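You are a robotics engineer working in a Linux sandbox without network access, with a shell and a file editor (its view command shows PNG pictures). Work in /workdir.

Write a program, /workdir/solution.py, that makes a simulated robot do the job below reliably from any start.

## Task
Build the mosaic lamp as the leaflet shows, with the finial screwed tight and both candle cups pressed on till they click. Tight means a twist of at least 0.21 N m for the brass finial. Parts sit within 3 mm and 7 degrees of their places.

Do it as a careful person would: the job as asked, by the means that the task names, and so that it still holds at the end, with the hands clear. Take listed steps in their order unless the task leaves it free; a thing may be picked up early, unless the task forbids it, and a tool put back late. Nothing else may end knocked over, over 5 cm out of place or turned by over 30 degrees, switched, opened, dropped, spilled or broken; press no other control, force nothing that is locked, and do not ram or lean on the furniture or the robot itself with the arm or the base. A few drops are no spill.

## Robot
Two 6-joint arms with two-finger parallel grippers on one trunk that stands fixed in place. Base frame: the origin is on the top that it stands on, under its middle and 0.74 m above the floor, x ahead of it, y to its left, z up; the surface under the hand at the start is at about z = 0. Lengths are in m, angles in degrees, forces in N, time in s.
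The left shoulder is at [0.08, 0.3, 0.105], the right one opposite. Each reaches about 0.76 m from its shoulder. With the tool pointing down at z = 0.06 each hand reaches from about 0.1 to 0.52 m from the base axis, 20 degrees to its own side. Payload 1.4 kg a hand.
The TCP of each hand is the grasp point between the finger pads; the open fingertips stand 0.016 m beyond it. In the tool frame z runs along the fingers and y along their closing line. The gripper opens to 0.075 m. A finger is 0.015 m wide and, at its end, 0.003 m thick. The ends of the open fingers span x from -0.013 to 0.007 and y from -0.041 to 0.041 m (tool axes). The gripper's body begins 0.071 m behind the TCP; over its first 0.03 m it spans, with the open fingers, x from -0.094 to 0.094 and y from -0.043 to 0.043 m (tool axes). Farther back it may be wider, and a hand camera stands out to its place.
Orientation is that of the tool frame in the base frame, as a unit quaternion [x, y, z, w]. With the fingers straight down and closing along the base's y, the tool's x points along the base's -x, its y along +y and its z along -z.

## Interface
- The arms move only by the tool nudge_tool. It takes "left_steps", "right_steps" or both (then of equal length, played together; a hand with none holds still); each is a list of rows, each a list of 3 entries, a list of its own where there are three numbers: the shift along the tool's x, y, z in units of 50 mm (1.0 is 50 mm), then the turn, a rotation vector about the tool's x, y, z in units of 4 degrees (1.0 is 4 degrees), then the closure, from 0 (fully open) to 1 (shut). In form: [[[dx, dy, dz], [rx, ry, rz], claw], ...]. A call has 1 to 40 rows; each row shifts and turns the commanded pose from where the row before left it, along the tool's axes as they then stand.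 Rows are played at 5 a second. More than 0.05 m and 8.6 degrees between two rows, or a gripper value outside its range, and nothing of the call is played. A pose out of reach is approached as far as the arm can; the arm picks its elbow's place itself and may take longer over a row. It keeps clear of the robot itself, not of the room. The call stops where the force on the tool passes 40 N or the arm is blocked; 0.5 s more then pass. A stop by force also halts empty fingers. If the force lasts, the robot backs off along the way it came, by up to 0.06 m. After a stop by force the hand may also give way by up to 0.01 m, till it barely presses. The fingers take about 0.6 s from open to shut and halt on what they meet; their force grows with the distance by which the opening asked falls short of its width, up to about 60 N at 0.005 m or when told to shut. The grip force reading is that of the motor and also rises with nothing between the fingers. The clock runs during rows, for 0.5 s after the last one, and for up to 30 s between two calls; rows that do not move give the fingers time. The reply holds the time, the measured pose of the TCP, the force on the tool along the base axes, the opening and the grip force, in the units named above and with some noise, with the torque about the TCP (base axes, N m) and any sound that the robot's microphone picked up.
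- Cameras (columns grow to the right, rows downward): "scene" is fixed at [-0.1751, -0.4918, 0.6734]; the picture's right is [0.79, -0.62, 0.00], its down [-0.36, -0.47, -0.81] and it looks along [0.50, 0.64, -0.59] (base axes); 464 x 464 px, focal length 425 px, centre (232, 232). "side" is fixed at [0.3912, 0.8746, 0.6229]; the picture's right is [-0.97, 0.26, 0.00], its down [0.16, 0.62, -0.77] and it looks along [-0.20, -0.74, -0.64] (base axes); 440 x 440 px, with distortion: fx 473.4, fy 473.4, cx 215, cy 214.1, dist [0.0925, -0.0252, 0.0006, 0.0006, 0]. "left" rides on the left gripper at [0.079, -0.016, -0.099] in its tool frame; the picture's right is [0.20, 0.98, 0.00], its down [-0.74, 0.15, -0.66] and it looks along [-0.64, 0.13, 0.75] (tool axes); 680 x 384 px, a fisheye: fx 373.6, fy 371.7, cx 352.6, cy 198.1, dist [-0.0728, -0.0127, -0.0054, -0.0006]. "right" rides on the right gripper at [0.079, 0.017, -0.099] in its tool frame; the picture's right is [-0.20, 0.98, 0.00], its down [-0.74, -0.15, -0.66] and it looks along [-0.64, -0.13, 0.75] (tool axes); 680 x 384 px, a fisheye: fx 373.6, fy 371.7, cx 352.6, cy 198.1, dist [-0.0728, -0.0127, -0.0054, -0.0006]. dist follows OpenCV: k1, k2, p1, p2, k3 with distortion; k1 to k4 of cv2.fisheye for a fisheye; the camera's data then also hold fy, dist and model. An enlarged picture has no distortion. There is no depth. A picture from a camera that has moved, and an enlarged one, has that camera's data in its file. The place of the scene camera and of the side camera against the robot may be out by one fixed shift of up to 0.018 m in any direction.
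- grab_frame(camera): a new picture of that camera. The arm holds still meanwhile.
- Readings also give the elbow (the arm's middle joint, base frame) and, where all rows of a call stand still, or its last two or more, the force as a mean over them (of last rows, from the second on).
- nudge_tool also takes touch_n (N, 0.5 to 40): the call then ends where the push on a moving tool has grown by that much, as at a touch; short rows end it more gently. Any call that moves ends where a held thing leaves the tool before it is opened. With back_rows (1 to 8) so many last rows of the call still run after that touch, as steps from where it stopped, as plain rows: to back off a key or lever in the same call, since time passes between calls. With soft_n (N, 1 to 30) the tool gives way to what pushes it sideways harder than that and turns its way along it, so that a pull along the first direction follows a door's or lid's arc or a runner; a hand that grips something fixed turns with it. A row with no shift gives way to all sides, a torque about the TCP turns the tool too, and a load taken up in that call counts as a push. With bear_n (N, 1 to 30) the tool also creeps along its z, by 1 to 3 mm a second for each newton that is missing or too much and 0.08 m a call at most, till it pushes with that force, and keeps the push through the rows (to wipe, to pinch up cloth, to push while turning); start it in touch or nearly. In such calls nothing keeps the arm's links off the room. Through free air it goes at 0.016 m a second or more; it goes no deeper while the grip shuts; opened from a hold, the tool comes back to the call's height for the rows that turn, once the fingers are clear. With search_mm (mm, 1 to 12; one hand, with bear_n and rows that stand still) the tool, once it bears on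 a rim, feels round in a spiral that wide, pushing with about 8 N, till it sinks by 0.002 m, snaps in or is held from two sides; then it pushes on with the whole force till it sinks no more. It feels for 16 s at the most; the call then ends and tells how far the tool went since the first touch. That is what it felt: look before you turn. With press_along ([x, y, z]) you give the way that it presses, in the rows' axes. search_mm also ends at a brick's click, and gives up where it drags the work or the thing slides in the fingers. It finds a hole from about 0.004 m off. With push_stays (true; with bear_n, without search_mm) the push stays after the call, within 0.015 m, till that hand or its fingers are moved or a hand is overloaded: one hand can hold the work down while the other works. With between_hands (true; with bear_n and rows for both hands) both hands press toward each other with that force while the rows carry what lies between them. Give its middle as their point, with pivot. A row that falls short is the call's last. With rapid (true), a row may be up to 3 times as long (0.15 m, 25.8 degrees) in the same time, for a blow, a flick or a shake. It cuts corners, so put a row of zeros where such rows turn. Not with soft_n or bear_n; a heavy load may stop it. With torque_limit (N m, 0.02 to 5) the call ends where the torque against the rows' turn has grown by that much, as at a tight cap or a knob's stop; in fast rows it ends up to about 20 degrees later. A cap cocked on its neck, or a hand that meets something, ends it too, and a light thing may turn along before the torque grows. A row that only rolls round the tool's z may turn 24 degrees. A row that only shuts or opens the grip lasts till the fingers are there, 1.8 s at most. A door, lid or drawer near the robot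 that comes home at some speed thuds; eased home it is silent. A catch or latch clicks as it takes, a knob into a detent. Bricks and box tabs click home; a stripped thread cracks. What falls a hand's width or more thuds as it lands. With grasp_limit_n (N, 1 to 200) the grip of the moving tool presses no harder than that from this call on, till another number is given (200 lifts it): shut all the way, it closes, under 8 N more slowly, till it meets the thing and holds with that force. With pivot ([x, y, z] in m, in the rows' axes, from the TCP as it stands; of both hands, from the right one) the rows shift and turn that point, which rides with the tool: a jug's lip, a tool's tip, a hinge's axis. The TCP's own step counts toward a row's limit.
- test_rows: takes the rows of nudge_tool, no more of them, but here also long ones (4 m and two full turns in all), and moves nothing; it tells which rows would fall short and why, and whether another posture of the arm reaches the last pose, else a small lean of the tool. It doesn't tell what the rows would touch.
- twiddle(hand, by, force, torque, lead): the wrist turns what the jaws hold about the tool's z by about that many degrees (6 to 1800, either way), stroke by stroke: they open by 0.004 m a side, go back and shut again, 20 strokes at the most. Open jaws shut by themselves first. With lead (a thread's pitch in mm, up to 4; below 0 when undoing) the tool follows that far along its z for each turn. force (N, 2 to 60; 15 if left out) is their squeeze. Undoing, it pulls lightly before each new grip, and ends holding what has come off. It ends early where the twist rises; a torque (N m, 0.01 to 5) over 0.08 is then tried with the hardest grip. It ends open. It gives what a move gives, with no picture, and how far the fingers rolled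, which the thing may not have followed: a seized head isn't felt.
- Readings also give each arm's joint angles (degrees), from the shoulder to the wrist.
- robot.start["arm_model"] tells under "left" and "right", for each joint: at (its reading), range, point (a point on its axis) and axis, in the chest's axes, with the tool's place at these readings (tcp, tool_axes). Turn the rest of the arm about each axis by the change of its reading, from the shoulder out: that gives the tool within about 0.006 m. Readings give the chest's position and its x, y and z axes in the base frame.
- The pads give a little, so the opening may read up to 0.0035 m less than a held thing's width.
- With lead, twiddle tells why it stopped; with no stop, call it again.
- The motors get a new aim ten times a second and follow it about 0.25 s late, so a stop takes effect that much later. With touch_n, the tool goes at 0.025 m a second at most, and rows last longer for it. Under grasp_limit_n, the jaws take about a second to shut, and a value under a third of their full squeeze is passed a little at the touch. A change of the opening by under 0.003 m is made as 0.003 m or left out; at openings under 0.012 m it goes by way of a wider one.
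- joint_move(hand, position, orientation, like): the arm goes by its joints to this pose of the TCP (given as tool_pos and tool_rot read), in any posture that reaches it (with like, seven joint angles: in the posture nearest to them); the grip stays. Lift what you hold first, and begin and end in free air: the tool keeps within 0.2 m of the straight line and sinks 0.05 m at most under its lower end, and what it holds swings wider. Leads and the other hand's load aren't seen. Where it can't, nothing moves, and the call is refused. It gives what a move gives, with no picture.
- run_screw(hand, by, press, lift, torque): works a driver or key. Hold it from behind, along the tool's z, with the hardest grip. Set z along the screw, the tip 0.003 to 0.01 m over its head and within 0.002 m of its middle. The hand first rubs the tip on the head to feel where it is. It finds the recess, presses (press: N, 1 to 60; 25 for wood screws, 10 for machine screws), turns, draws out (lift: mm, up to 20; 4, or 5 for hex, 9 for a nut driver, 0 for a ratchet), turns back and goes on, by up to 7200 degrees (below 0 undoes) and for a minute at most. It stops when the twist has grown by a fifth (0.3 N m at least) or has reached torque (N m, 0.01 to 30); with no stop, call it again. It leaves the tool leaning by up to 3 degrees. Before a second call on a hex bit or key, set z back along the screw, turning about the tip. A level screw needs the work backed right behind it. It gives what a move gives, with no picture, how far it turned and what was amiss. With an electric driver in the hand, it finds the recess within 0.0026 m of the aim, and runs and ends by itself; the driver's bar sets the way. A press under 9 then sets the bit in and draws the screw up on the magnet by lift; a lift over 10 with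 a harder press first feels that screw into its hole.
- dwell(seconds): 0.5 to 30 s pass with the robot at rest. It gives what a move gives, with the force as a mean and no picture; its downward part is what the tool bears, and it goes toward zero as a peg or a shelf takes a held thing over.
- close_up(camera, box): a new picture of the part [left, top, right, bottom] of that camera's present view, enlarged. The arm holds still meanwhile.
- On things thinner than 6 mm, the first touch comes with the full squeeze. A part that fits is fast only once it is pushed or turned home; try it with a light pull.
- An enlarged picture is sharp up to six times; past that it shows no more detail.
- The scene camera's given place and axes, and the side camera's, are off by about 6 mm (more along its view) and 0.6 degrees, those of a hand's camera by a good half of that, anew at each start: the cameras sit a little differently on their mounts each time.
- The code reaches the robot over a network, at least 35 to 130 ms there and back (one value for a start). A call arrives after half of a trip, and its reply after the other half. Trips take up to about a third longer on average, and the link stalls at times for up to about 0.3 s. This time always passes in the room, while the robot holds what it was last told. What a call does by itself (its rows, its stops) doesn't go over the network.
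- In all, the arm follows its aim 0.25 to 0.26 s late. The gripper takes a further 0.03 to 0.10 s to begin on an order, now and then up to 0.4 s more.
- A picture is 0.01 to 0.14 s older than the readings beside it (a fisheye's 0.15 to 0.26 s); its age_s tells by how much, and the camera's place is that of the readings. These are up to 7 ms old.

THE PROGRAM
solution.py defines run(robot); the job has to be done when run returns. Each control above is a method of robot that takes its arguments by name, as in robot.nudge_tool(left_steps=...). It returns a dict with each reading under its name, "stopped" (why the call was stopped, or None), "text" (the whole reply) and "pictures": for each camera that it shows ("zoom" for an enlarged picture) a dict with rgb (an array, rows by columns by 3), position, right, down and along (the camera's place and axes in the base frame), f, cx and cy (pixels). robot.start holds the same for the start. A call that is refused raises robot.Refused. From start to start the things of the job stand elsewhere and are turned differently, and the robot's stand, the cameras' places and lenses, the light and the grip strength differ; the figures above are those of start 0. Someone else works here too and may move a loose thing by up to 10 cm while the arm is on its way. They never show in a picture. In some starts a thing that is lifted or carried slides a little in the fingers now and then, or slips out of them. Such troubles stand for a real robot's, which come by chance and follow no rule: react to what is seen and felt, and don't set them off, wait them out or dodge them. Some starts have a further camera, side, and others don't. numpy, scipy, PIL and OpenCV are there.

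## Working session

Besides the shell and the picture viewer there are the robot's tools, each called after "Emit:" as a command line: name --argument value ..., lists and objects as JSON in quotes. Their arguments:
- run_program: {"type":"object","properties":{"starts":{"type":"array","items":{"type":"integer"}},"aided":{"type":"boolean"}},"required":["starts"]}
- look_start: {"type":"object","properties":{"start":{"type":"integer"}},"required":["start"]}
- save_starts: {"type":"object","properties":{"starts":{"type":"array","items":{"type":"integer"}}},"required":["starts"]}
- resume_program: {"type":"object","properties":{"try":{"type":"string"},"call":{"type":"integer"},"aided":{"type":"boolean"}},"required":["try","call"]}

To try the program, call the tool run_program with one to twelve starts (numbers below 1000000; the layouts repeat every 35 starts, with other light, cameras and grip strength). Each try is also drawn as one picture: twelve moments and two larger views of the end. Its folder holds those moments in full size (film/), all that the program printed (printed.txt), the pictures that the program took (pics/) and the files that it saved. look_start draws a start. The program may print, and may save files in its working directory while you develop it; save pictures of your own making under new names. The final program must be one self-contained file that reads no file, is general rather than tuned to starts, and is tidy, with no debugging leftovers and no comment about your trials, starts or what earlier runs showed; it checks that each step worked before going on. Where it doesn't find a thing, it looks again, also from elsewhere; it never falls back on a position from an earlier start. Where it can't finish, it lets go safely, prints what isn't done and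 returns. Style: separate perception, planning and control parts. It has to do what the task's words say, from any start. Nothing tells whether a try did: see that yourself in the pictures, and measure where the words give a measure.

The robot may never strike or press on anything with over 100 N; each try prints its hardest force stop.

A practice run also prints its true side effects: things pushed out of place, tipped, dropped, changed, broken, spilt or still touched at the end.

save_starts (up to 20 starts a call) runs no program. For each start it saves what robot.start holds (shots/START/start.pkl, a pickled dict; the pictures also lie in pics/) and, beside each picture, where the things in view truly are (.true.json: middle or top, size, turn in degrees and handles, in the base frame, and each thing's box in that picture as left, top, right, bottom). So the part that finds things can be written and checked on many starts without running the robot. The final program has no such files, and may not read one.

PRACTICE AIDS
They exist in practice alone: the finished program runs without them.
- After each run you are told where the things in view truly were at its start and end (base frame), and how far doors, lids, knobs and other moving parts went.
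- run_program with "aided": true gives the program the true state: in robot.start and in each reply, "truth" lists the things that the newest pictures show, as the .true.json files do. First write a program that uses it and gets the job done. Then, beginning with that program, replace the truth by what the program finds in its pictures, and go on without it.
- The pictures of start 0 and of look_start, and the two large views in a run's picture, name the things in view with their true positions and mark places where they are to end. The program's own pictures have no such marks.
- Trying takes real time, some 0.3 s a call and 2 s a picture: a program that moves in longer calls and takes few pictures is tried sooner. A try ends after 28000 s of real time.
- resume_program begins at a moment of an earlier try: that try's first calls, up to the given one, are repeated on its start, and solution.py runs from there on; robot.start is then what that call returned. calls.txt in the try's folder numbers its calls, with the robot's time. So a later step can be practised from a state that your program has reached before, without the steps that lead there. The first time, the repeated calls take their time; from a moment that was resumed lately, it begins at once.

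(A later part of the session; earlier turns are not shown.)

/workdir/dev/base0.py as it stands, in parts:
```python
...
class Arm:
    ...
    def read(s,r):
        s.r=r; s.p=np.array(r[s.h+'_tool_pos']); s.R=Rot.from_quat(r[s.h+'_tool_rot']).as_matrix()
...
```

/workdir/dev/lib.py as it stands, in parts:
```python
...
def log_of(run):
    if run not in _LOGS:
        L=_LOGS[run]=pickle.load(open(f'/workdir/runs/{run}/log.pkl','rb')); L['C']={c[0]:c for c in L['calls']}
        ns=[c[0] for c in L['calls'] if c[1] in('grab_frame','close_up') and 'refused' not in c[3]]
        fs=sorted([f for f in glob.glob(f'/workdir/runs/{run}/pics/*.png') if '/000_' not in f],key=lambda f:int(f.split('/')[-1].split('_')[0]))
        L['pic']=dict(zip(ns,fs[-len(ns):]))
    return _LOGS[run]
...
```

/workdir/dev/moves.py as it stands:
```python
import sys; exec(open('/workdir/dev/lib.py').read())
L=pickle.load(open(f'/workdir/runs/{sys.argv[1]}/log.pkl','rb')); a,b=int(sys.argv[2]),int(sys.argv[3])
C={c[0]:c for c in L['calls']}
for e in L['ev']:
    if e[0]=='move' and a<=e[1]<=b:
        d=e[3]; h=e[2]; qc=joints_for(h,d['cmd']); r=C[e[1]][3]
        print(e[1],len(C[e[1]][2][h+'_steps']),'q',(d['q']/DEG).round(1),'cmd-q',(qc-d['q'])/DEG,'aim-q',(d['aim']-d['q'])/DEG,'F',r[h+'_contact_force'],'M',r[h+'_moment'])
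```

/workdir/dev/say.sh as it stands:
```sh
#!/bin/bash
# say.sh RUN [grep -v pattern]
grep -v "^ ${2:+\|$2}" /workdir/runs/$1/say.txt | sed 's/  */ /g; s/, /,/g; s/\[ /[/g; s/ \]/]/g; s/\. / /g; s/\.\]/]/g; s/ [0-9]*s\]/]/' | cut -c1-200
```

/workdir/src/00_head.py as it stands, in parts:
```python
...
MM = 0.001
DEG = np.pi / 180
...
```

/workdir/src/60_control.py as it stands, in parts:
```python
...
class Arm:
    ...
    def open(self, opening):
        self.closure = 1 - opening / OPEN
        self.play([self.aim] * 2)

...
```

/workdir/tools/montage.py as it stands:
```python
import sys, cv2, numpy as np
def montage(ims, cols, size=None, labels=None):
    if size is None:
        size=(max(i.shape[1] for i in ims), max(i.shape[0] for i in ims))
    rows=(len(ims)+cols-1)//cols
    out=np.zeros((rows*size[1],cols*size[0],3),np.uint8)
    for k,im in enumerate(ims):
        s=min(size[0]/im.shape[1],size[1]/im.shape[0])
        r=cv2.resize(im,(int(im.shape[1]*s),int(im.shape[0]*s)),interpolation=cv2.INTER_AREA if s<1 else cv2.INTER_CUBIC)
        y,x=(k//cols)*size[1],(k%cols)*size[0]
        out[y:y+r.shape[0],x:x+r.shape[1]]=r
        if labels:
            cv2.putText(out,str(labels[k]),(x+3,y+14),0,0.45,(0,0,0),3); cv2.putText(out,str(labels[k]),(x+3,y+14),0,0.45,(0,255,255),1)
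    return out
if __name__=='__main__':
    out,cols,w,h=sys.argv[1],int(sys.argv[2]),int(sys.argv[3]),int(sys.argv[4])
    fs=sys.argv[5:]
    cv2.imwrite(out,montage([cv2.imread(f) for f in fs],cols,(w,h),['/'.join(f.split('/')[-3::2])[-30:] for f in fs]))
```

View /tmp/a.png

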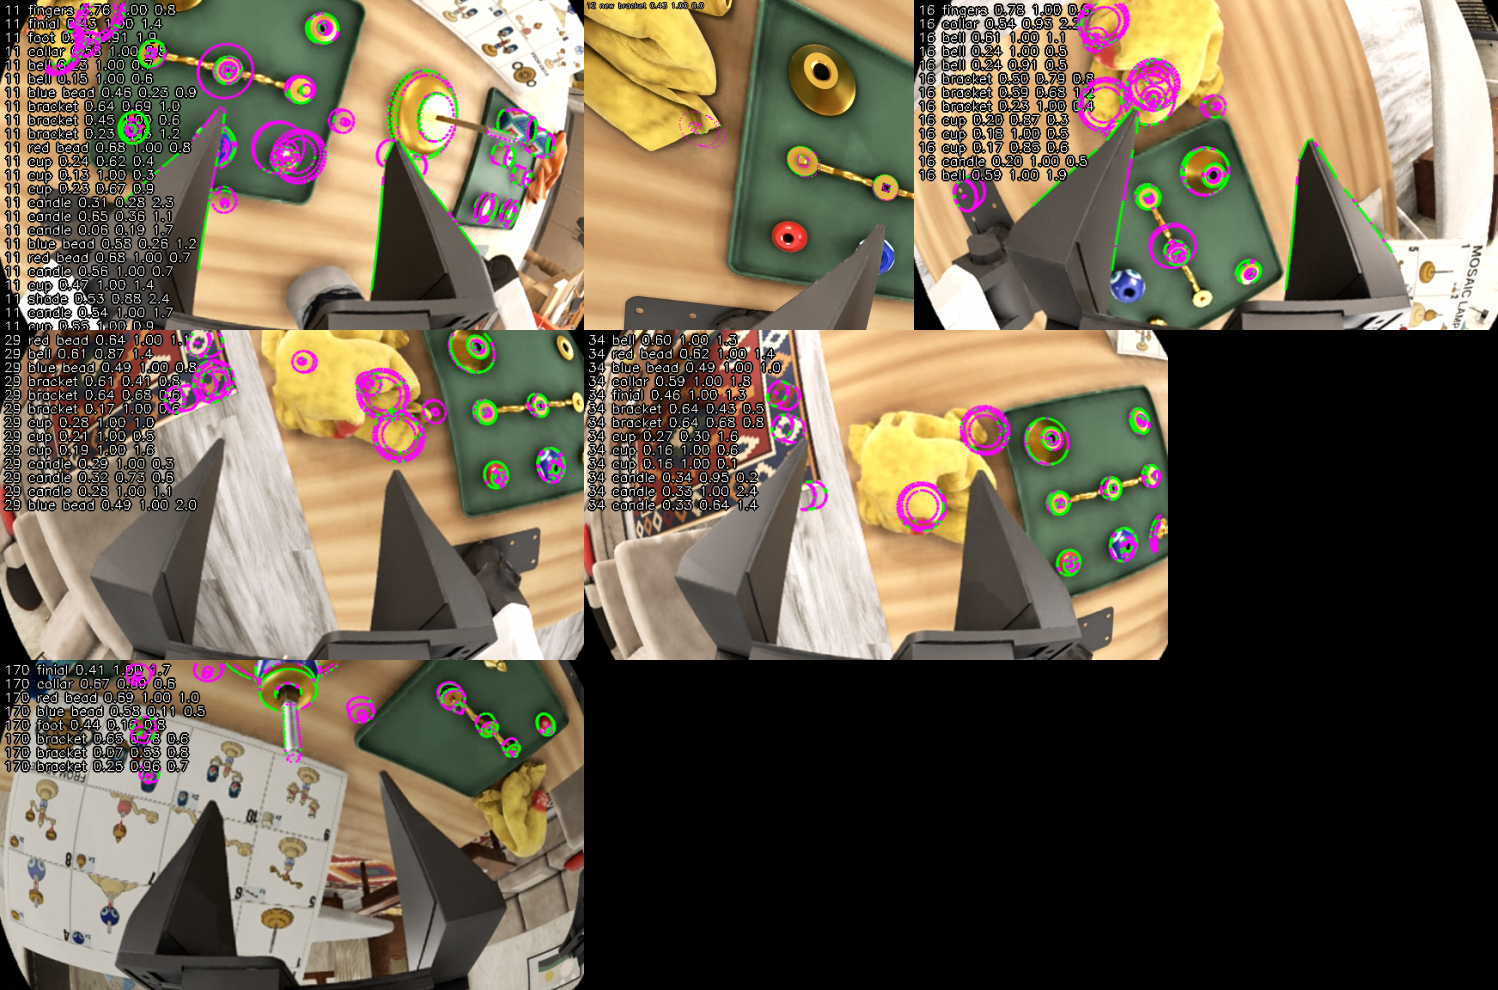

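```bash
cd /workdir && for r in 2 11 12 13 14 15; do dev/say.sh 013_start$r | grep "off \[" | cut -c1-150; done; grep scene runs/013_start15/say.txt | sed 's/  */ /g'; python3 - <<'EOF'
exec(open('/workdir/dev/lib.py').read())
L=log_of('013_start12'); print(L['C'][331][3]['text'][600:1000])
L=log_of('013_start15'); print([(e[1],e[2],round(e[3],2),round(float(e[5]),1)) for e in L['ev'] if e[0]=='fit' and 40<e[1]<52][:45])
EOF
H=330 python3 dev/fits.py /tmp/a.png 013_start15 41,49,110
```

```text
[77] left off [0.6 -0.3 0.1 2.9 -0.9 -0.2] base [3.6 -1.6 -4.6] [0.2 -0.5 0] mount [1.8 -2.9 6.1]
[77] right off [0 -0.5 0.1 0.4 0.3 -1.9] base [-3.8 0.9 -3.4] [-0.3 -0.7 0] mount [-2.6 -0.8 6.4]
[67] left off [-0.4 0.7 -0.4 1.9 2 -1.8] base [1.4 0.5 -0] [-0.1 -0.3 -0] mount [-6 1.6 -3.4]
[67] right off [-0 -0.3 0.2 0.9 0.5 -5.8] base [-0.4 -1.3 -5.3] [0.1 -1 -0] mount [-0.8 0.6 5.3]
[69] left off [-0.1 0.1 -0.1 -2 0.8 2.1] base [-2.5 0.4 0.2] [0 -0.4 -0] mount [-3.6 2.9 1]
[69] right off [-0.5 -0.5 0.5 -0.6 1.4 -0.7] base [2.5 -0.4 -3.4] [-0 -0.8 -0] mount [2.8 -0.9 -1.4]
[70] left off [0.3 0.4 -0.1 0.9 0.3 0.4] base [1.9 -1.8 0.6] [-0 -0.3 0] mount [-2.4 0.4 1.8]
[70] right off [0.3 -0.4 0.3 -1.1 -0.3 4.6] base [-2 1.6 -4] [-0 -0.9 0] mount [2.8 -0.5 -2.2]
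[66] left off [-0.5 0.3 -0.3 -0.9 1.6 1.7] base [-4.1 -0.3 -0.2] [0 -0.4 -0] mount [1.8 -1.9 -4.1]
[66] right off [-0.6 -0.4 0.7 1.8 0.8 -1.1] base [4.8 0.5 -3.6] [-0.1 -0.8 -0] mount [2.6 1.8 2.3]
[71] left off [-1.5 -0.1 -0.5 -2.9 -2.5 -1.3] base [-7.9 -23.8 -0.7] [0.1 -0.1 -0.1] mount [0.6 -1.2 -3.9]
[71] right off [0.3 -1.6 0.2 5.5 -1.7 0.8] base [11.9 30.3 -7.6] [0.5 -0.1 0] mount [0.1 -2.7 -5.5]
[71 100s] scene foot:[ 276.2 -106.9 -0.1] bell:[338.8 231.7 4. ] blue bead:[186.2 157. 4. ] collar:[332.2 71.6 4. ] bracket:[261. 159. 3.8] red bead:[189.1 241.6 3.7] finial:[183. 76.9 4. ] cup:[ 172.7 -249.1 4.4] cup:[ 172.7 -357.7 3.5] candle:[ 242.9 -352.9 4.1] candle:[ 252.2 -289.3 4.7] shade:[ 333.7 -249.1 3.9] shade:[ 333.1 -359.5 4. ] yaws 87.84
-0.326, 0.3169]
right hand out of reach, approached as far as the arm can: row 5 (row 5: the arm would meet the robot's body; short by 0.004 m and 0.0 degrees)
right joints allow a turn about the tool's z of: [0.0, -30.0]
chest position: [-0.0002, 0.0001, 0.1051]
chest axes: [[1.0, 0.0, 0.0], [0.0, 1.0, 0.0], [0.0, 0.0, 1.0]]
[(41, 'fingers', 0.81, 1.8), (41, 'foot', 0.17, 1.6), (41, 'finial', 0.23, 1.5), (41, 'blue bead', 0.34, 0.8), (41, 'bracket', 0.3, 1.0), (41, 'red bead', 0.39, 1.3), (41, 'bell', 0.14, 0.8), (41, 'cup', 0.35, 0.7), (41, 'cup', 0.23, 0.9), (41, 'cup', 0.15, 1.1), (42, 'new cup', 0.32, 0.0), (41, 'candle', 0.35, 1.3), (41, 'candle', 0.34, 1.2), (41, 'candle', 0.31, 2.1), (43, 'new candle', 0.28, 0.0), (44, 'new candle', 0.35, 0.0), (41, 'shade', 0.51, 1.7), (41, 'shade', 0.25, 1.7), (45, 'new shade', 0.58, 0.0), (41, 'shade', 0.2, 2.7), (49, 'fingers', 0.79, 1.0), (49, 'foot', 0.23, 2.0), (49, 'finial', 0.27, 2.2), (49, 'collar', 0.25, 1.1), (49, 'blue bead', 0.26, 1.5), (49, 'bracket', 0.29, 1.6), (49, 'red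 bead', 0.42, 1.1), (49, 'bell', 0.14, 3.5), (49, 'cup', 0.57, 1.2), (49, 'cup', 0.59, 1.8), (49, 'cup', 0.11, 1.8), (50, 'new cup', 0.66, 0.0), (49, 'cup', 0.58, 1.0), (49, 'cup', 0.17, 0.9), (51, 'new cup', 0.71, 0.0), (49, 'candle', 0.63, 1.4), (49, 'candle', 0.74, 1.6), (49, 'candle', 0.17, 0.3), (49, 'candle', 0.64, 1.3), (49, 'candle', 0.23, 0.9), (49, 'candle', 0.17, 0.3), (41, 'finial', 0.11, 0.5), (41, 'foot', 0.1, 1.8), (41, 'blue bead', 0.25, 2.7), (41, 'bracket', 0.31, 0.7)]
```

View /tmp/a.png

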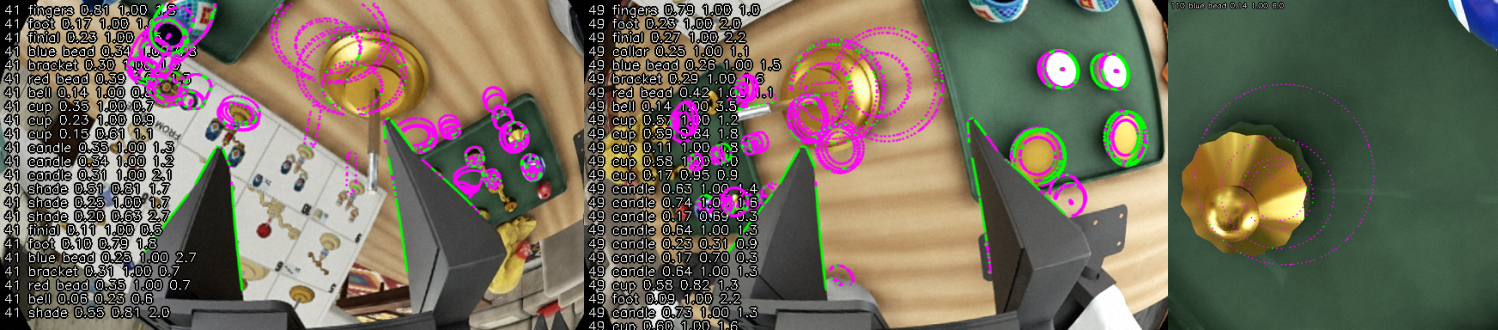

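```bash
cd /workdir && dev/say.sh 013_start2 | sed -n '/== step 3/,/== step 4/p' | cut -c1-120; dev/say.sh 013_start14 | sed -n '/== step 3/,/== step 4/p' | cut -c1-120; for r in 2 11 12 13 14; do echo -n "$r: "; dev/say.sh 013_start$r | awk '/== step/{printf " | %s",substr($5,1,4)} /felt/{printf " F"} /raw grip/{printf " g%.2f/%.1f",$(NF-1),$NF} /base False/{printf " nb"} /placed/{printf " P"} /anyhow/{printf " A"} /turned False/{printf " s%.1f",$4}'; echo; done; for r in 2 11 12 14; do dev/say.sh 013_start$r | awk '/twist/{printf "%s ",$3}'; echo; done
```

```text
[168] == step 3 bracket real 381
[169] stem -2.386 0.7072
[173] stem -6.173 0.6463
[178] stem 2.118 0.8022
[178] plan bracket left 15 0.87 0.63
[185] TROUBLE the fingers met something beside the bracket [310,445,3,-90,0]
[192] stem 0.1048 0.662
[196] stem 2.357 0.7834
[196] plan bracket left 15 0.73 0.55
[204] shut 0.0281 [-1.2 -0.2 -1.3 0 0.2 0.2]
[209] raw grip [0.2 0 0.4 -0.1 -0 0.1] 0.8425 0.4218
[209] grip [0.2 0 0.2 -0 -0 0.1] opening 0.0281
[209] base True ['collar'] [-0 0 0] from foot [0.1 0 107]
[213] above [-0.1 -0.8 -0.5 -0 0.1 0]
[218] lowered [0 0.9 0.2 0.1 -0.3 0.1] [0.1 -0.1 1.1]
[225] placed 1 [-0.1 -0.2 -0.3 -0 0.4 -0.2] [335,180,108,92,0]
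[225] == step 4 red bead real 498
[158] == step 3 bracket real 388
[159] stem 0.05038 0.9082
[159] plan bracket right 20 0.8 0.65
[167] shut 0.0281 [0.6 0.6 0.4 0.1 -0 -0.2]
[167] TROUBLE a pose is out of the right arm's reach [258,196,4,-90,0]
[167] aside [258.6 194.5 3.9]
[172] lowered [-0.5 -1.4 1.6 0.2 0.1 -0.2] [-1.7 -3.4 0.8]
[181] found [282.5 -70.6 -0]
[182] stem -1.022 0.8978
[182] plan bracket right 20 0.81 0.64
[190] shut 0.0281 [-0.8 -0.9 -0.4 -0 0.2 -0.2]
[195] raw grip [1.9 -0.1 -0.9 0.2 0.5 0.2] 0.8603 1.659
[195] grip [1.2 -0.2 0.1 0.1 0.3 -0] opening 0.0281
[195] base True ['collar'] [-0.1 -0 0.1] from foot [-0 -0.1 107]
[199] above [-0.5 -0.8 -1.6 0.2 0.2 -0]
[204] lowered [-0.8 0.4 -0.7 0.2 -0 -0.1] [0.9 0.7 0.7]
[211] placed 1 [-0.3 -0.4 0.2 0.2 -0.1 -0.4] [285,-70,108,-91,0]
[211] == step 4 red bead real 497
2:  | bell g0.79/0.2 P | blue g0.76/0.9 P | coll g0.78/0.8 P | brac g0.84/0.4 P | red g0.79/0.4 P | fini g0.82/0.9 nb s0.0 P | cup g0.73/1.9 P | cup g0.71/1.1 P P | cand g0.73/2.2 P | cand g0.70/2.0 P | shad g0.82/1.7 P | shad g0.83/1.5 P
11:  | bell g0.77/3.9 P | blue g0.69/0.8 P | coll g0.83/0.7 P | brac g0.76/1.2 P | red g0.76/0.9 P | fini g0.83/0.5 nb s0.3 P | cup
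12:  | bell g0.81/0.8 P | blue g0.69/1.0 P | coll g0.86/0.3 P | brac g0.78/1.0 P | red g0.82/0.8 nb P | fini g0.84/0.4 nb s0.6 P | cup
13:  | bell g0.81/0.4 F F P | blue g0.73/2.0 P | coll g0.90/0.6 P | brac P P P P P P P P P P P P
14:  | bell g0.77/0.8 P | blue g0.77/1.6 P | coll g0.86/1.1 P | brac g0.86/1.7 P | red g0.81/1.0 P | fini g0.82/0.9 nb s0.2 P | cup A g0.68/0.9 F F F P | cup g0.73/1.7 F P | cand g0.66/2.0 P | cand g0.69/2.3 F P | shad g0.82/1.0 P | shad g0.82/0.8 P
0.02 0.02 0.05 -0.02 0.02 0.02 0.09 0.11 0.23 0.22 0.13 0.2 0.23 0.24 0.27 0.32 0.35 0.38 
0.01 0.04 -0.03 0.01 0 0.03 0.07 0.11 0.12 0.14 0.19 0.1 0.14 0.28 0.32 0.35 
0.05 0.03 0.05 0.07 0.04 -0.01 0.1 0.11 0.13 0.15 0.13 0.14 0.23 0.28 0.42 0.39 
0.04 0.06 0.01 0.05 0.03 0.02 0.13 0.13 0.26 0.21 0.2 0.23 0.27 0.33 0.34 0.28 0.22 0.27 0.33 0.37 0.41 
```

```bash
cd /workdir && python3 dev/moves.py 013_start2 180 186 | sed 's/  */ /g' | cut -c1-190; python3 dev/moves.py 013_start14 160 162 | sed 's/  */ /g' | cut -c1-190; H=420 python3 dev/fits.py /tmp/a.png 013_start2 169,173,178,182,196 013_start14 159
```

```text
180 1 q [ 31.6 -1.3 24.7 -37.7 -8.9 -40.5] cmd-q [ 0.07 0.23 0.36 -0.35 0.28 -0.1 ] aim-q [-0.08 0.1 0.11 -0.16 0.07 -0.27] F [-0.1, -0.9, 1.2] M [0.0, -0.01, -0.01]
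182 2 q [ 31.5 -1.1 25. -37.8 -8.6 -40.6] cmd-q [ 0.17 0.03 0.06 -0.22 -0.03 0. ] aim-q [ 0.02 -0.1 -0.19 -0.03 -0.25 -0.17] F [-0.3, 0.6, -0.2] M [0.0, -0.04, 0.0]
183 6 q [ 31.8 1.4 32.6 -48.1 -8.6 -40.8] cmd-q [ 0.07 0.49 0.98 -1.37 0.04 0.09] aim-q [-0.09 0.35 0.73 -1.18 -0.17 -0.01] F [0.6, -0.8, 2.0] M [0.03, 0.02, 0.01]
184 3 q [ 31.6 1.1 33.2 -48.8 -8.6 -40.6] cmd-q [ 0.15 1.23 1.25 -1.96 -0.08 -0.09] aim-q [ 0.03 0.92 0.63 -1.18 -0.21 -0.19] F [0.3, -0.9, 7.6] M [0.1, 0.03, -0.04]
185 4 q [ 31.6 1. 33.5 -49.3 -8.5 -40.3] cmd-q [ 0.21 2.11 1.86 -3.01 -0.29 -0.49] aim-q [ 0.08 1.34 0.93 -1.65 -0.32 -0.48] F [-1.8, -1.9, 13.9] M [0.24, 0.06, 0.01]
186 2 q [ 31.6 1. 33.5 -49.3 -8.5 -40.3] cmd-q [ 0.21 2.12 1.87 -3.02 -0.29 -0.49] aim-q [ 0.08 1.35 0.93 -1.65 -0.32 -0.48] F [-2.3, -2.4, 14.5] M [0.23, 0.07, 0.04]Traceback (most recent call last):
  File "/workdir/dev/moves.py", line 7, in <module>
    print(e[1],len(C[e[1]][2][h+'_steps']),'q',(d['q']/DEG).round(1),'cmd-q',(qc-d['q'])/DEG,'aim-q',(d['aim']-d['q'])/DEG,'F',r[h+'_contact_force'],'M',r[h+'_moment'])
                                                                              ~~^~~~~~~
TypeError: unsupported operand type(s) for -: 'NoneType' and 'float'
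Traceback (most recent call last):
  File "/workdir/dev/fits.py", line 21, in <module>
    a=sys.argv[2:]; sheet([shot(r,int(n),marks=not os.environ.get('PLAIN')) for r,ns in zip(a[::2],a[1::2]) for n in ns.split(',')],sys.argv[1],int(os.environ.get('H',420)))
                           ~~~~^^^^^^^^^^^^^^^^^^^^^^^^^^^^^^^^^^^^^^^^^^^^
  File "/workdir/dev/fits.py", line 6, in shot
    f=L[run]['pic'][n]; im=cv2.imread(f); k=0
      ~~~~~~~~~~~~~^^^
KeyError: 182
```

View /tmp/a.png

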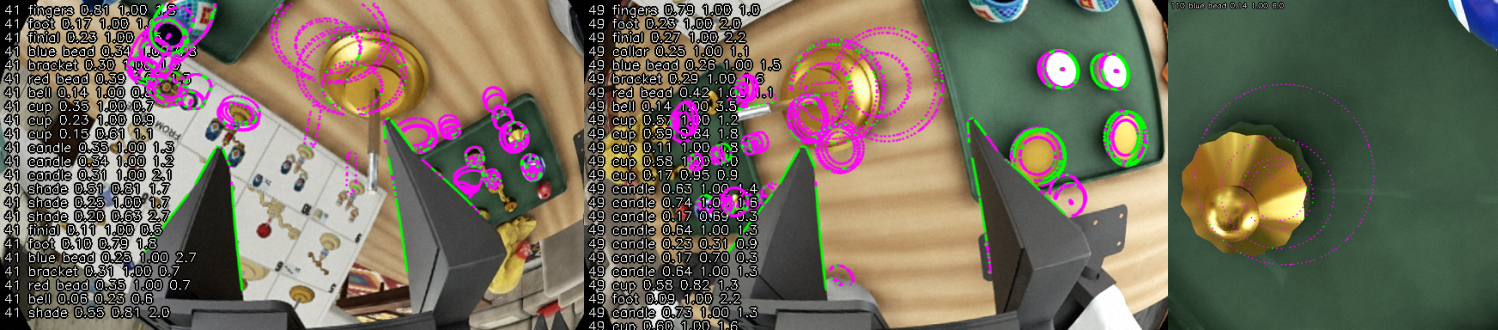

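```bash
cd /workdir && H=400 python3 dev/fits.py /tmp/a.png 013_start2 169,173,178,196,181 013_start14 159; python3 - <<'EOF'
exec(open('/workdir/dev/lib.py').read())
for run,ns in (('013_start2',(185,204)),('013_start14',(160,167))):
  for e in log_of(run)['ev']:
    if e[0]=='move' and e[1] in ns: T=e[3]['tool']; print(e[1],T[:3,3]/MM,'closing dir',np.arctan2(T[1,1],T[0,1])/DEG,e[3]['q']/DEG)
EOF
```

```text
185 [296.13 446.95  32.86] closing dir 80.84747441278054 [ 31.61   1.01  33.49 -49.31  -8.49 -40.32]
204 [298.68 443.16  21.97] closing dir -169.43370456403397 [ 30.47   4.11  32.59 -44.93  15.51  68.91]
160 [255.72 192.51  80.18] closing dir 159.83607202733077 [ 69.31  59.48 -66.41 -16.7    0.42   1.8 ]
167 [257.69 191.15  23.72] closing dir 159.57192516314169 [ 69.29  54.18 -43.3  -34.09   0.17   1.69]
```

View /tmp/a.png

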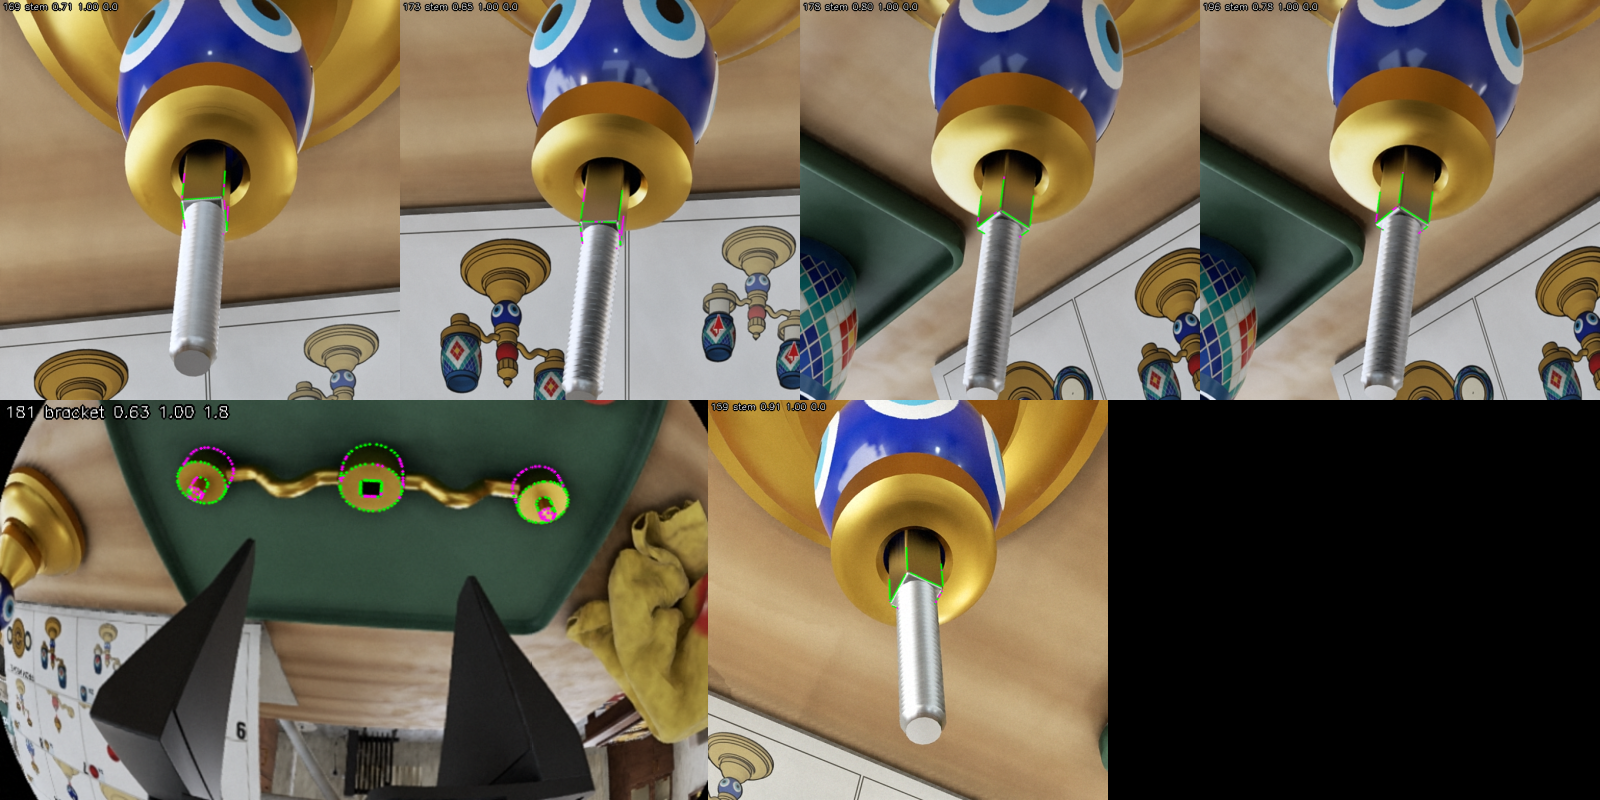

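```bash
cd /workdir && wc -l src/* && cat src/00_head* src/10_geometry* src/21_parts*
```

```text
   24 src/00_head.py
  134 src/10_geometry.py
  139 src/20_shapes.py
   74 src/21_parts.py
  180 src/30_vision.py
   65 src/31_search.py
  146 src/35_map.py
  200 src/38_scene.py
  284 src/50_plan.py
  167 src/60_control.py
  149 src/65_skills.py
  366 src/80_job.py
 1928 total
"""Builds the mosaic lamp of the leaflet with a two-armed robot.

The hand cameras find every part by fitting its outline.  The same fits calibrate the
arms, so that the true place of the fingers, of what they hold and of the lamp is known
to a fraction of a millimetre.  Each step is checked before the next one begins.

Parts of this file: geometry, perception, planning, control, the job.
Lengths are in metres and angles in radians, unless a name or a comment says otherwise.
"""
from dataclasses import dataclass, field
from itertools import islice, product

import cv2
import numpy as np
from scipy.linalg import block_diag
from scipy.spatial import ConvexHull
from scipy.spatial.transform import Rotation

MM = 0.001
DEG = np.pi / 180
UP = np.array([0.0, 0.0, 1.0])
HANDS = ("left", "right")


# ======================================================================================
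# Geometry: poses and the arms' kinematics
# ======================================================================================

def pose(position=(0, 0, 0), turn=None):
    """A 4 x 4 pose from a position and a rotation vector or matrix."""
    result = np.eye(4)
    result[:3, 3] = position
    if turn is not None:
        turn = np.asarray(turn, float)
        result[:3, :3] = turn if turn.ndim == 2 else cv2.Rodrigues(turn)[0]
    return result


def inverse(frame):
    return pose(-frame[:3, :3].T @ frame[:3, 3], frame[:3, :3].T)


def apply(frame, points):
    return np.asarray(points) @ frame[:3, :3].T + frame[:3, 3]


def moved(frame, shift, turn=(0, 0, 0)):
    """The pose shifted, and turned about its own origin, along its parent's axes."""
    return pose(frame[:3, 3] + shift, pose(turn=turn)[:3, :3] @ frame[:3, :3])


def difference(a, b):
    """The shift and turn, as one 6-vector, that bring pose b to pose a (see moved)."""
    turn = Rotation.from_matrix(a[:3, :3] @ b[:3, :3].T).as_rotvec()
    return np.r_[a[:3, 3] - b[:3, 3], turn]


def unit(vectors):
    return vectors / np.maximum(np.linalg.norm(vectors, axis=-1, keepdims=True), 1e-12)


def length(vector):
    return float(np.linalg.norm(vector))


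def turn_between(a, b):
    """The shortest rotation vector that turns direction a into direction b."""
    axis = np.cross(a, b)
    return unit(axis) * np.arctan2(length(axis), np.dot(a, b))


def tilt_of(frame):
    return float(np.arccos(np.clip(frame[2, 2], -1, 1)))


def yaw_of(frame):
    return float(np.arctan2(frame[1, 0], frame[0, 0]))


def wrap(angle, period=2 * np.pi):
    return (angle + period / 2) % period - period / 2


def covariance(shift, turn):
    return np.diag([shift] * 3 + [turn] * 3) ** 2


def lever(arm):
    """Maps a shift and turn about one point to the same motion about a point `arm` away."""
    result = np.eye(6)
    result[:3, 3:] = np.cross(arm, np.eye(3))
    return result


# Joint angles count from: upper arm upright, forearm ahead, fingers down.  Each link is
# the way to a joint from the one before, and that joint's axis.
ARM_BASE = {"left": np.array([0.06, 0.3, 0.105]), "right": np.array([0.06, -0.3, 0.105])}
LINKS = (((0, 0, 0), 2), ((0.02, 0, 0), 1), ((0, 0, 0.264), 1), ((0.245, 0, 0.06), 1),
         ((0, 0, -0.074), 0), ((0, 0, 0), 2))
FLANGE = pose((-0.044, 0, -0.1663), np.diag([-1.0, 1.0, -1.0]))
JOINT_LOW = np.array([-148, -88, -88, -178, -88, -118]) * DEG
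JOINT_HIGH = np.array([148, 118, 85, -2, 88, 118]) * DEG


def arm_chain(hand, joints):
    """The tool's pose, and a point on each joint's axis with that axis."""
    frame, points, axes = pose(ARM_BASE[hand]), [], []
    for angle, (way, axis) in zip(joints, LINKS):
        frame = frame @ pose(way, np.eye(3)[axis] * angle)
        points.append(frame[:3, 3])
        axes.append(frame[:3, axis])
    return frame @ FLANGE, np.array(points), np.array(axes)


def tool_pose(hand, joints):
    return arm_chain(hand, joints)[0]


def jacobian(hand, joints):
    """The tool's shift and turn for each joint's turn (6 x 6)."""
    tool, points, axes = arm_chain(hand, joints)
    return np.vstack([np.cross(axes, tool[:3, 3] - points).T, axes.T])


def weight_levers(hand, joints):
    """The lever with which the hand's weight turns each joint."""
    tool, points, axes = arm_chain(hand, joints)
    return -np.cross(axes, apply(tool, (-0.04, 0, -0.085)) - points)[:, 2]


def joints_for(hand, tool):
    """The elbow-up joint angles for a tool pose, or None if it is too far away."""
    wrist = tool @ inverse(FLANGE)
    x, y, z = wrist[:3, 3] - ARM_BASE[hand]
    swing = np.arctan2(y, x)
    rest = pose(turn=-swing * UP)[:3, :3] @ wrist[:3, :3]
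    pitch = np.arctan2(rest[0, 2], rest[2, 2])
    upper, fore, drop = (length(LINKS[i][0]) for i in (2, 3, 4))
    out = np.hypot(x, y) - LINKS[1][0][0] + drop * np.sin(pitch)
    up = z + drop * np.cos(pitch)
    reach = np.hypot(out, up)
    if not 0.05 < reach < upper + fore - 0.002:
        return None
    shoulder = np.arctan2(out, up) - np.arccos(
        (upper ** 2 + reach ** 2 - fore ** 2) / (2 * upper * reach))
    forearm = np.arctan2(LINKS[3][0][2], LINKS[3][0][0]) - np.arctan2(
        up - upper * np.cos(shoulder), out - upper * np.sin(shoulder))
    return np.array([swing, shoulder, forearm - shoulder, pitch - forearm,
                     -np.arcsin(np.clip(rest[1, 2], -1, 1)), np.arctan2(rest[1, 0], rest[1, 1])])


def joint_room(joints):
    """How far the joint nearest to its end is from it; below 0 if out of reach."""
    if joints is None:
        return -np.pi
    return float(min((joints - JOINT_LOW).min(), (JOINT_HIGH - joints).min()))


# ======================================================================================
# Geometry: the lamp's parts and the gripper (sizes in mm)
# ======================================================================================

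def bead(radius, height, bore, chamfer):
    limit = np.arcsin(height / 2 / radius)
    ball = [(radius * np.cos(a), height / 2 + radius * np.sin(a))
            for a in np.linspace(-limit, limit, 15)]
    return Shape(Lathe([(bore, chamfer, 0.05), (bore + chamfer, 0, 0.05), (*ball[0], 0.05),
                        *ball[1:-1], (*ball[-1], 0.05), (bore + chamfer, height, 0.05),
                        (bore, height - chamfer, 0.05)]))


def square_bar(side, bottom, top, rounding=0.0):
    """A square bar that shows its upright edges and those of its top."""
    low, high, lid = ([(x * half, y * half, z) for x, y in ((1, 1), (-1, 1), (-1, -1), (1, -1))]
                      for half, z in ((side / 2 - rounding, bottom), (side / 2 - rounding, top),
                                      (side / 2, top)))
    return Block(low + high, [*zip(low, high), *zip(lid, lid[1:] + lid[:1])], spacing=0.4)


PEG_X = 80
PAD = [(0, 0), (13, 0), (13, 12, 0.05), (3.7, 12, 0.2), (3.7, 20, 0.1), (2.4, 21.5, 0.05), (0, 21.5)]
SHAPES = {
    "foot": Shape(
        Lathe([(0, 0.4), (62, 0.4), (62, 7.8, 0.05), (56, 11, 0.1), (51.8, 17), (42, 22.8),
               (33, 25, 0.1), (32, 29, 0.05), (0, 29)], blur=0.3),
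        Block(list(product((-4.5, 4.5), (-4.5, 4.5), (29, 121)))),
        Lathe([(0, 121), (3.8, 121), (3.8, 157), (2.8, 159, 0.05), (0, 159)], blur=0.2)),
    "bell": Shape(Lathe([(6.35, 0), (28, 0), (28, 9, 0.05), (24.5, 13.2), (20.4, 20.8), (14.8, 27.4),
                         (13, 32, 0.05), (7.85, 32, 0.05), (6.35, 30.5, 0.05)], blur=0.15)),
    "blue bead": bead(21, 34, 6.35, 1.5),
    "collar": Shape(Lathe([(6.35, 1.5, 0.05), (7.85, 0, 0.05), (14, 0), (17, 2, 0.05), (17, 10, 0.05),
                           (14, 12), (7.85, 12, 0.05), (6.35, 10.5, 0.05)], blur=0.15)),
    "bracket": Shape(
        Lathe([(0, 0), (13, 0), (13.5, 3), (13.5, 13), (13, 16, 0.05), (0, 16)], blur=0.3),
        Lathe(PAD, -PEG_X, blur=0.2), Lathe(PAD, PEG_X, blur=0.2),
        square_bar(8.7, 15.9, 16), turn_period=180 * DEG),
    "red bead": bead(15.5, 24, 4.5, 1.2),
    "finial": Shape(Lathe([(0, 0), (10.9, 0), (14.1, 5.4), (14.1, 16.8, 0.4), (4.7, 26.6, 0.1),
                           (5.9, 30.6, 0.05), (0, 39.3)], blur=0.3)),
    "cup": Shape(Lathe([(0, 0), (10.6, 0), (10.6, 12), (27.1, 14.7), (28, 27, 0.05), (25.65, 26.9, 0.05),
                        (24.8, 19.9, 0.15), (18.6, 19.95, 0.05), (18.6, 16), (0, 16)], blur=0.2)),
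    "candle": Shape(Lathe([(0, 0.3), (18, 0.3), (18, 30.45, 0.05), (17.2, 32, 0.2), (0, 32)]),
                    Lathe([(0, 31.5), (0.6, 31.5), (0.6, 38.5), (0, 38.5)], blur=0.05)),
    "shade": Shape(Lathe([(0, 0), (22.4, 0), (23, 8), (27.1, 20), (29, 34), (27.9, 48),
                          (24.4, 61), (22.3, 62), (22.3, 70, 0.05), (19.6, 70, 0.05), (19.6, 1),
                          (0, 1)], blur=0.4)),
}
SHOULDER = Shape(square_bar(7.95, -9, 0, rounding=0.14),
                 Block([(3.7 * np.cos(a), 3.7 * np.sin(a), z)
                        for a in np.arange(0, 360, 20) * DEG for z in (0.3, 38)]))
SHOULDER_HEIGHT = 121 * MM      # where the foot's square stem ends and its thread begins

OPEN = 0.075
PAD_MIDDLE = UP * 8 * MM
CAMERA_MOUNT = {"left": pose((0.079, -0.0164, -0.0995), (-0.5999, -0.4874, 1.3041)),
                "right": pose((0.079, 0.0164, -0.0995), (-0.5142, -0.6328, 1.6901))}


def gripper_shape(opening):
    """The fingers and the plate behind them as a hand's camera sees them, in the tool's frame."""
    solids = [Block(list(product((-90, 9), (-70, 70), (-61, -85))))]
    for side in (-1, 1):
        tip, nail, heel, waist, shoulder, web, root, base, back = [1, side, 1] * (np.array([
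            (6.1, 0, 15.2), (7, 2.5, 15.4), (-6.7, 0, 14.7), (7.3, 7.2, -12.3), (7.3, 22.7, -49.2),
            (-52.3, 1.9, -41.1), (7.3, 2.4, -64), (7.3, 23, -64), (-71, 2.4, -64)])
            + [0, opening / 2 / MM, 0])
        solids.append(Block([tip, nail, heel, waist, root, back],
                            [(nail, waist), (tip, heel), (heel, web), (tip, nail)]))
        solids.append(Block([waist, shoulder, base, root, back], [(waist, shoulder)]))
    return Shape(*solids, turn_period=360 * DEG)
```

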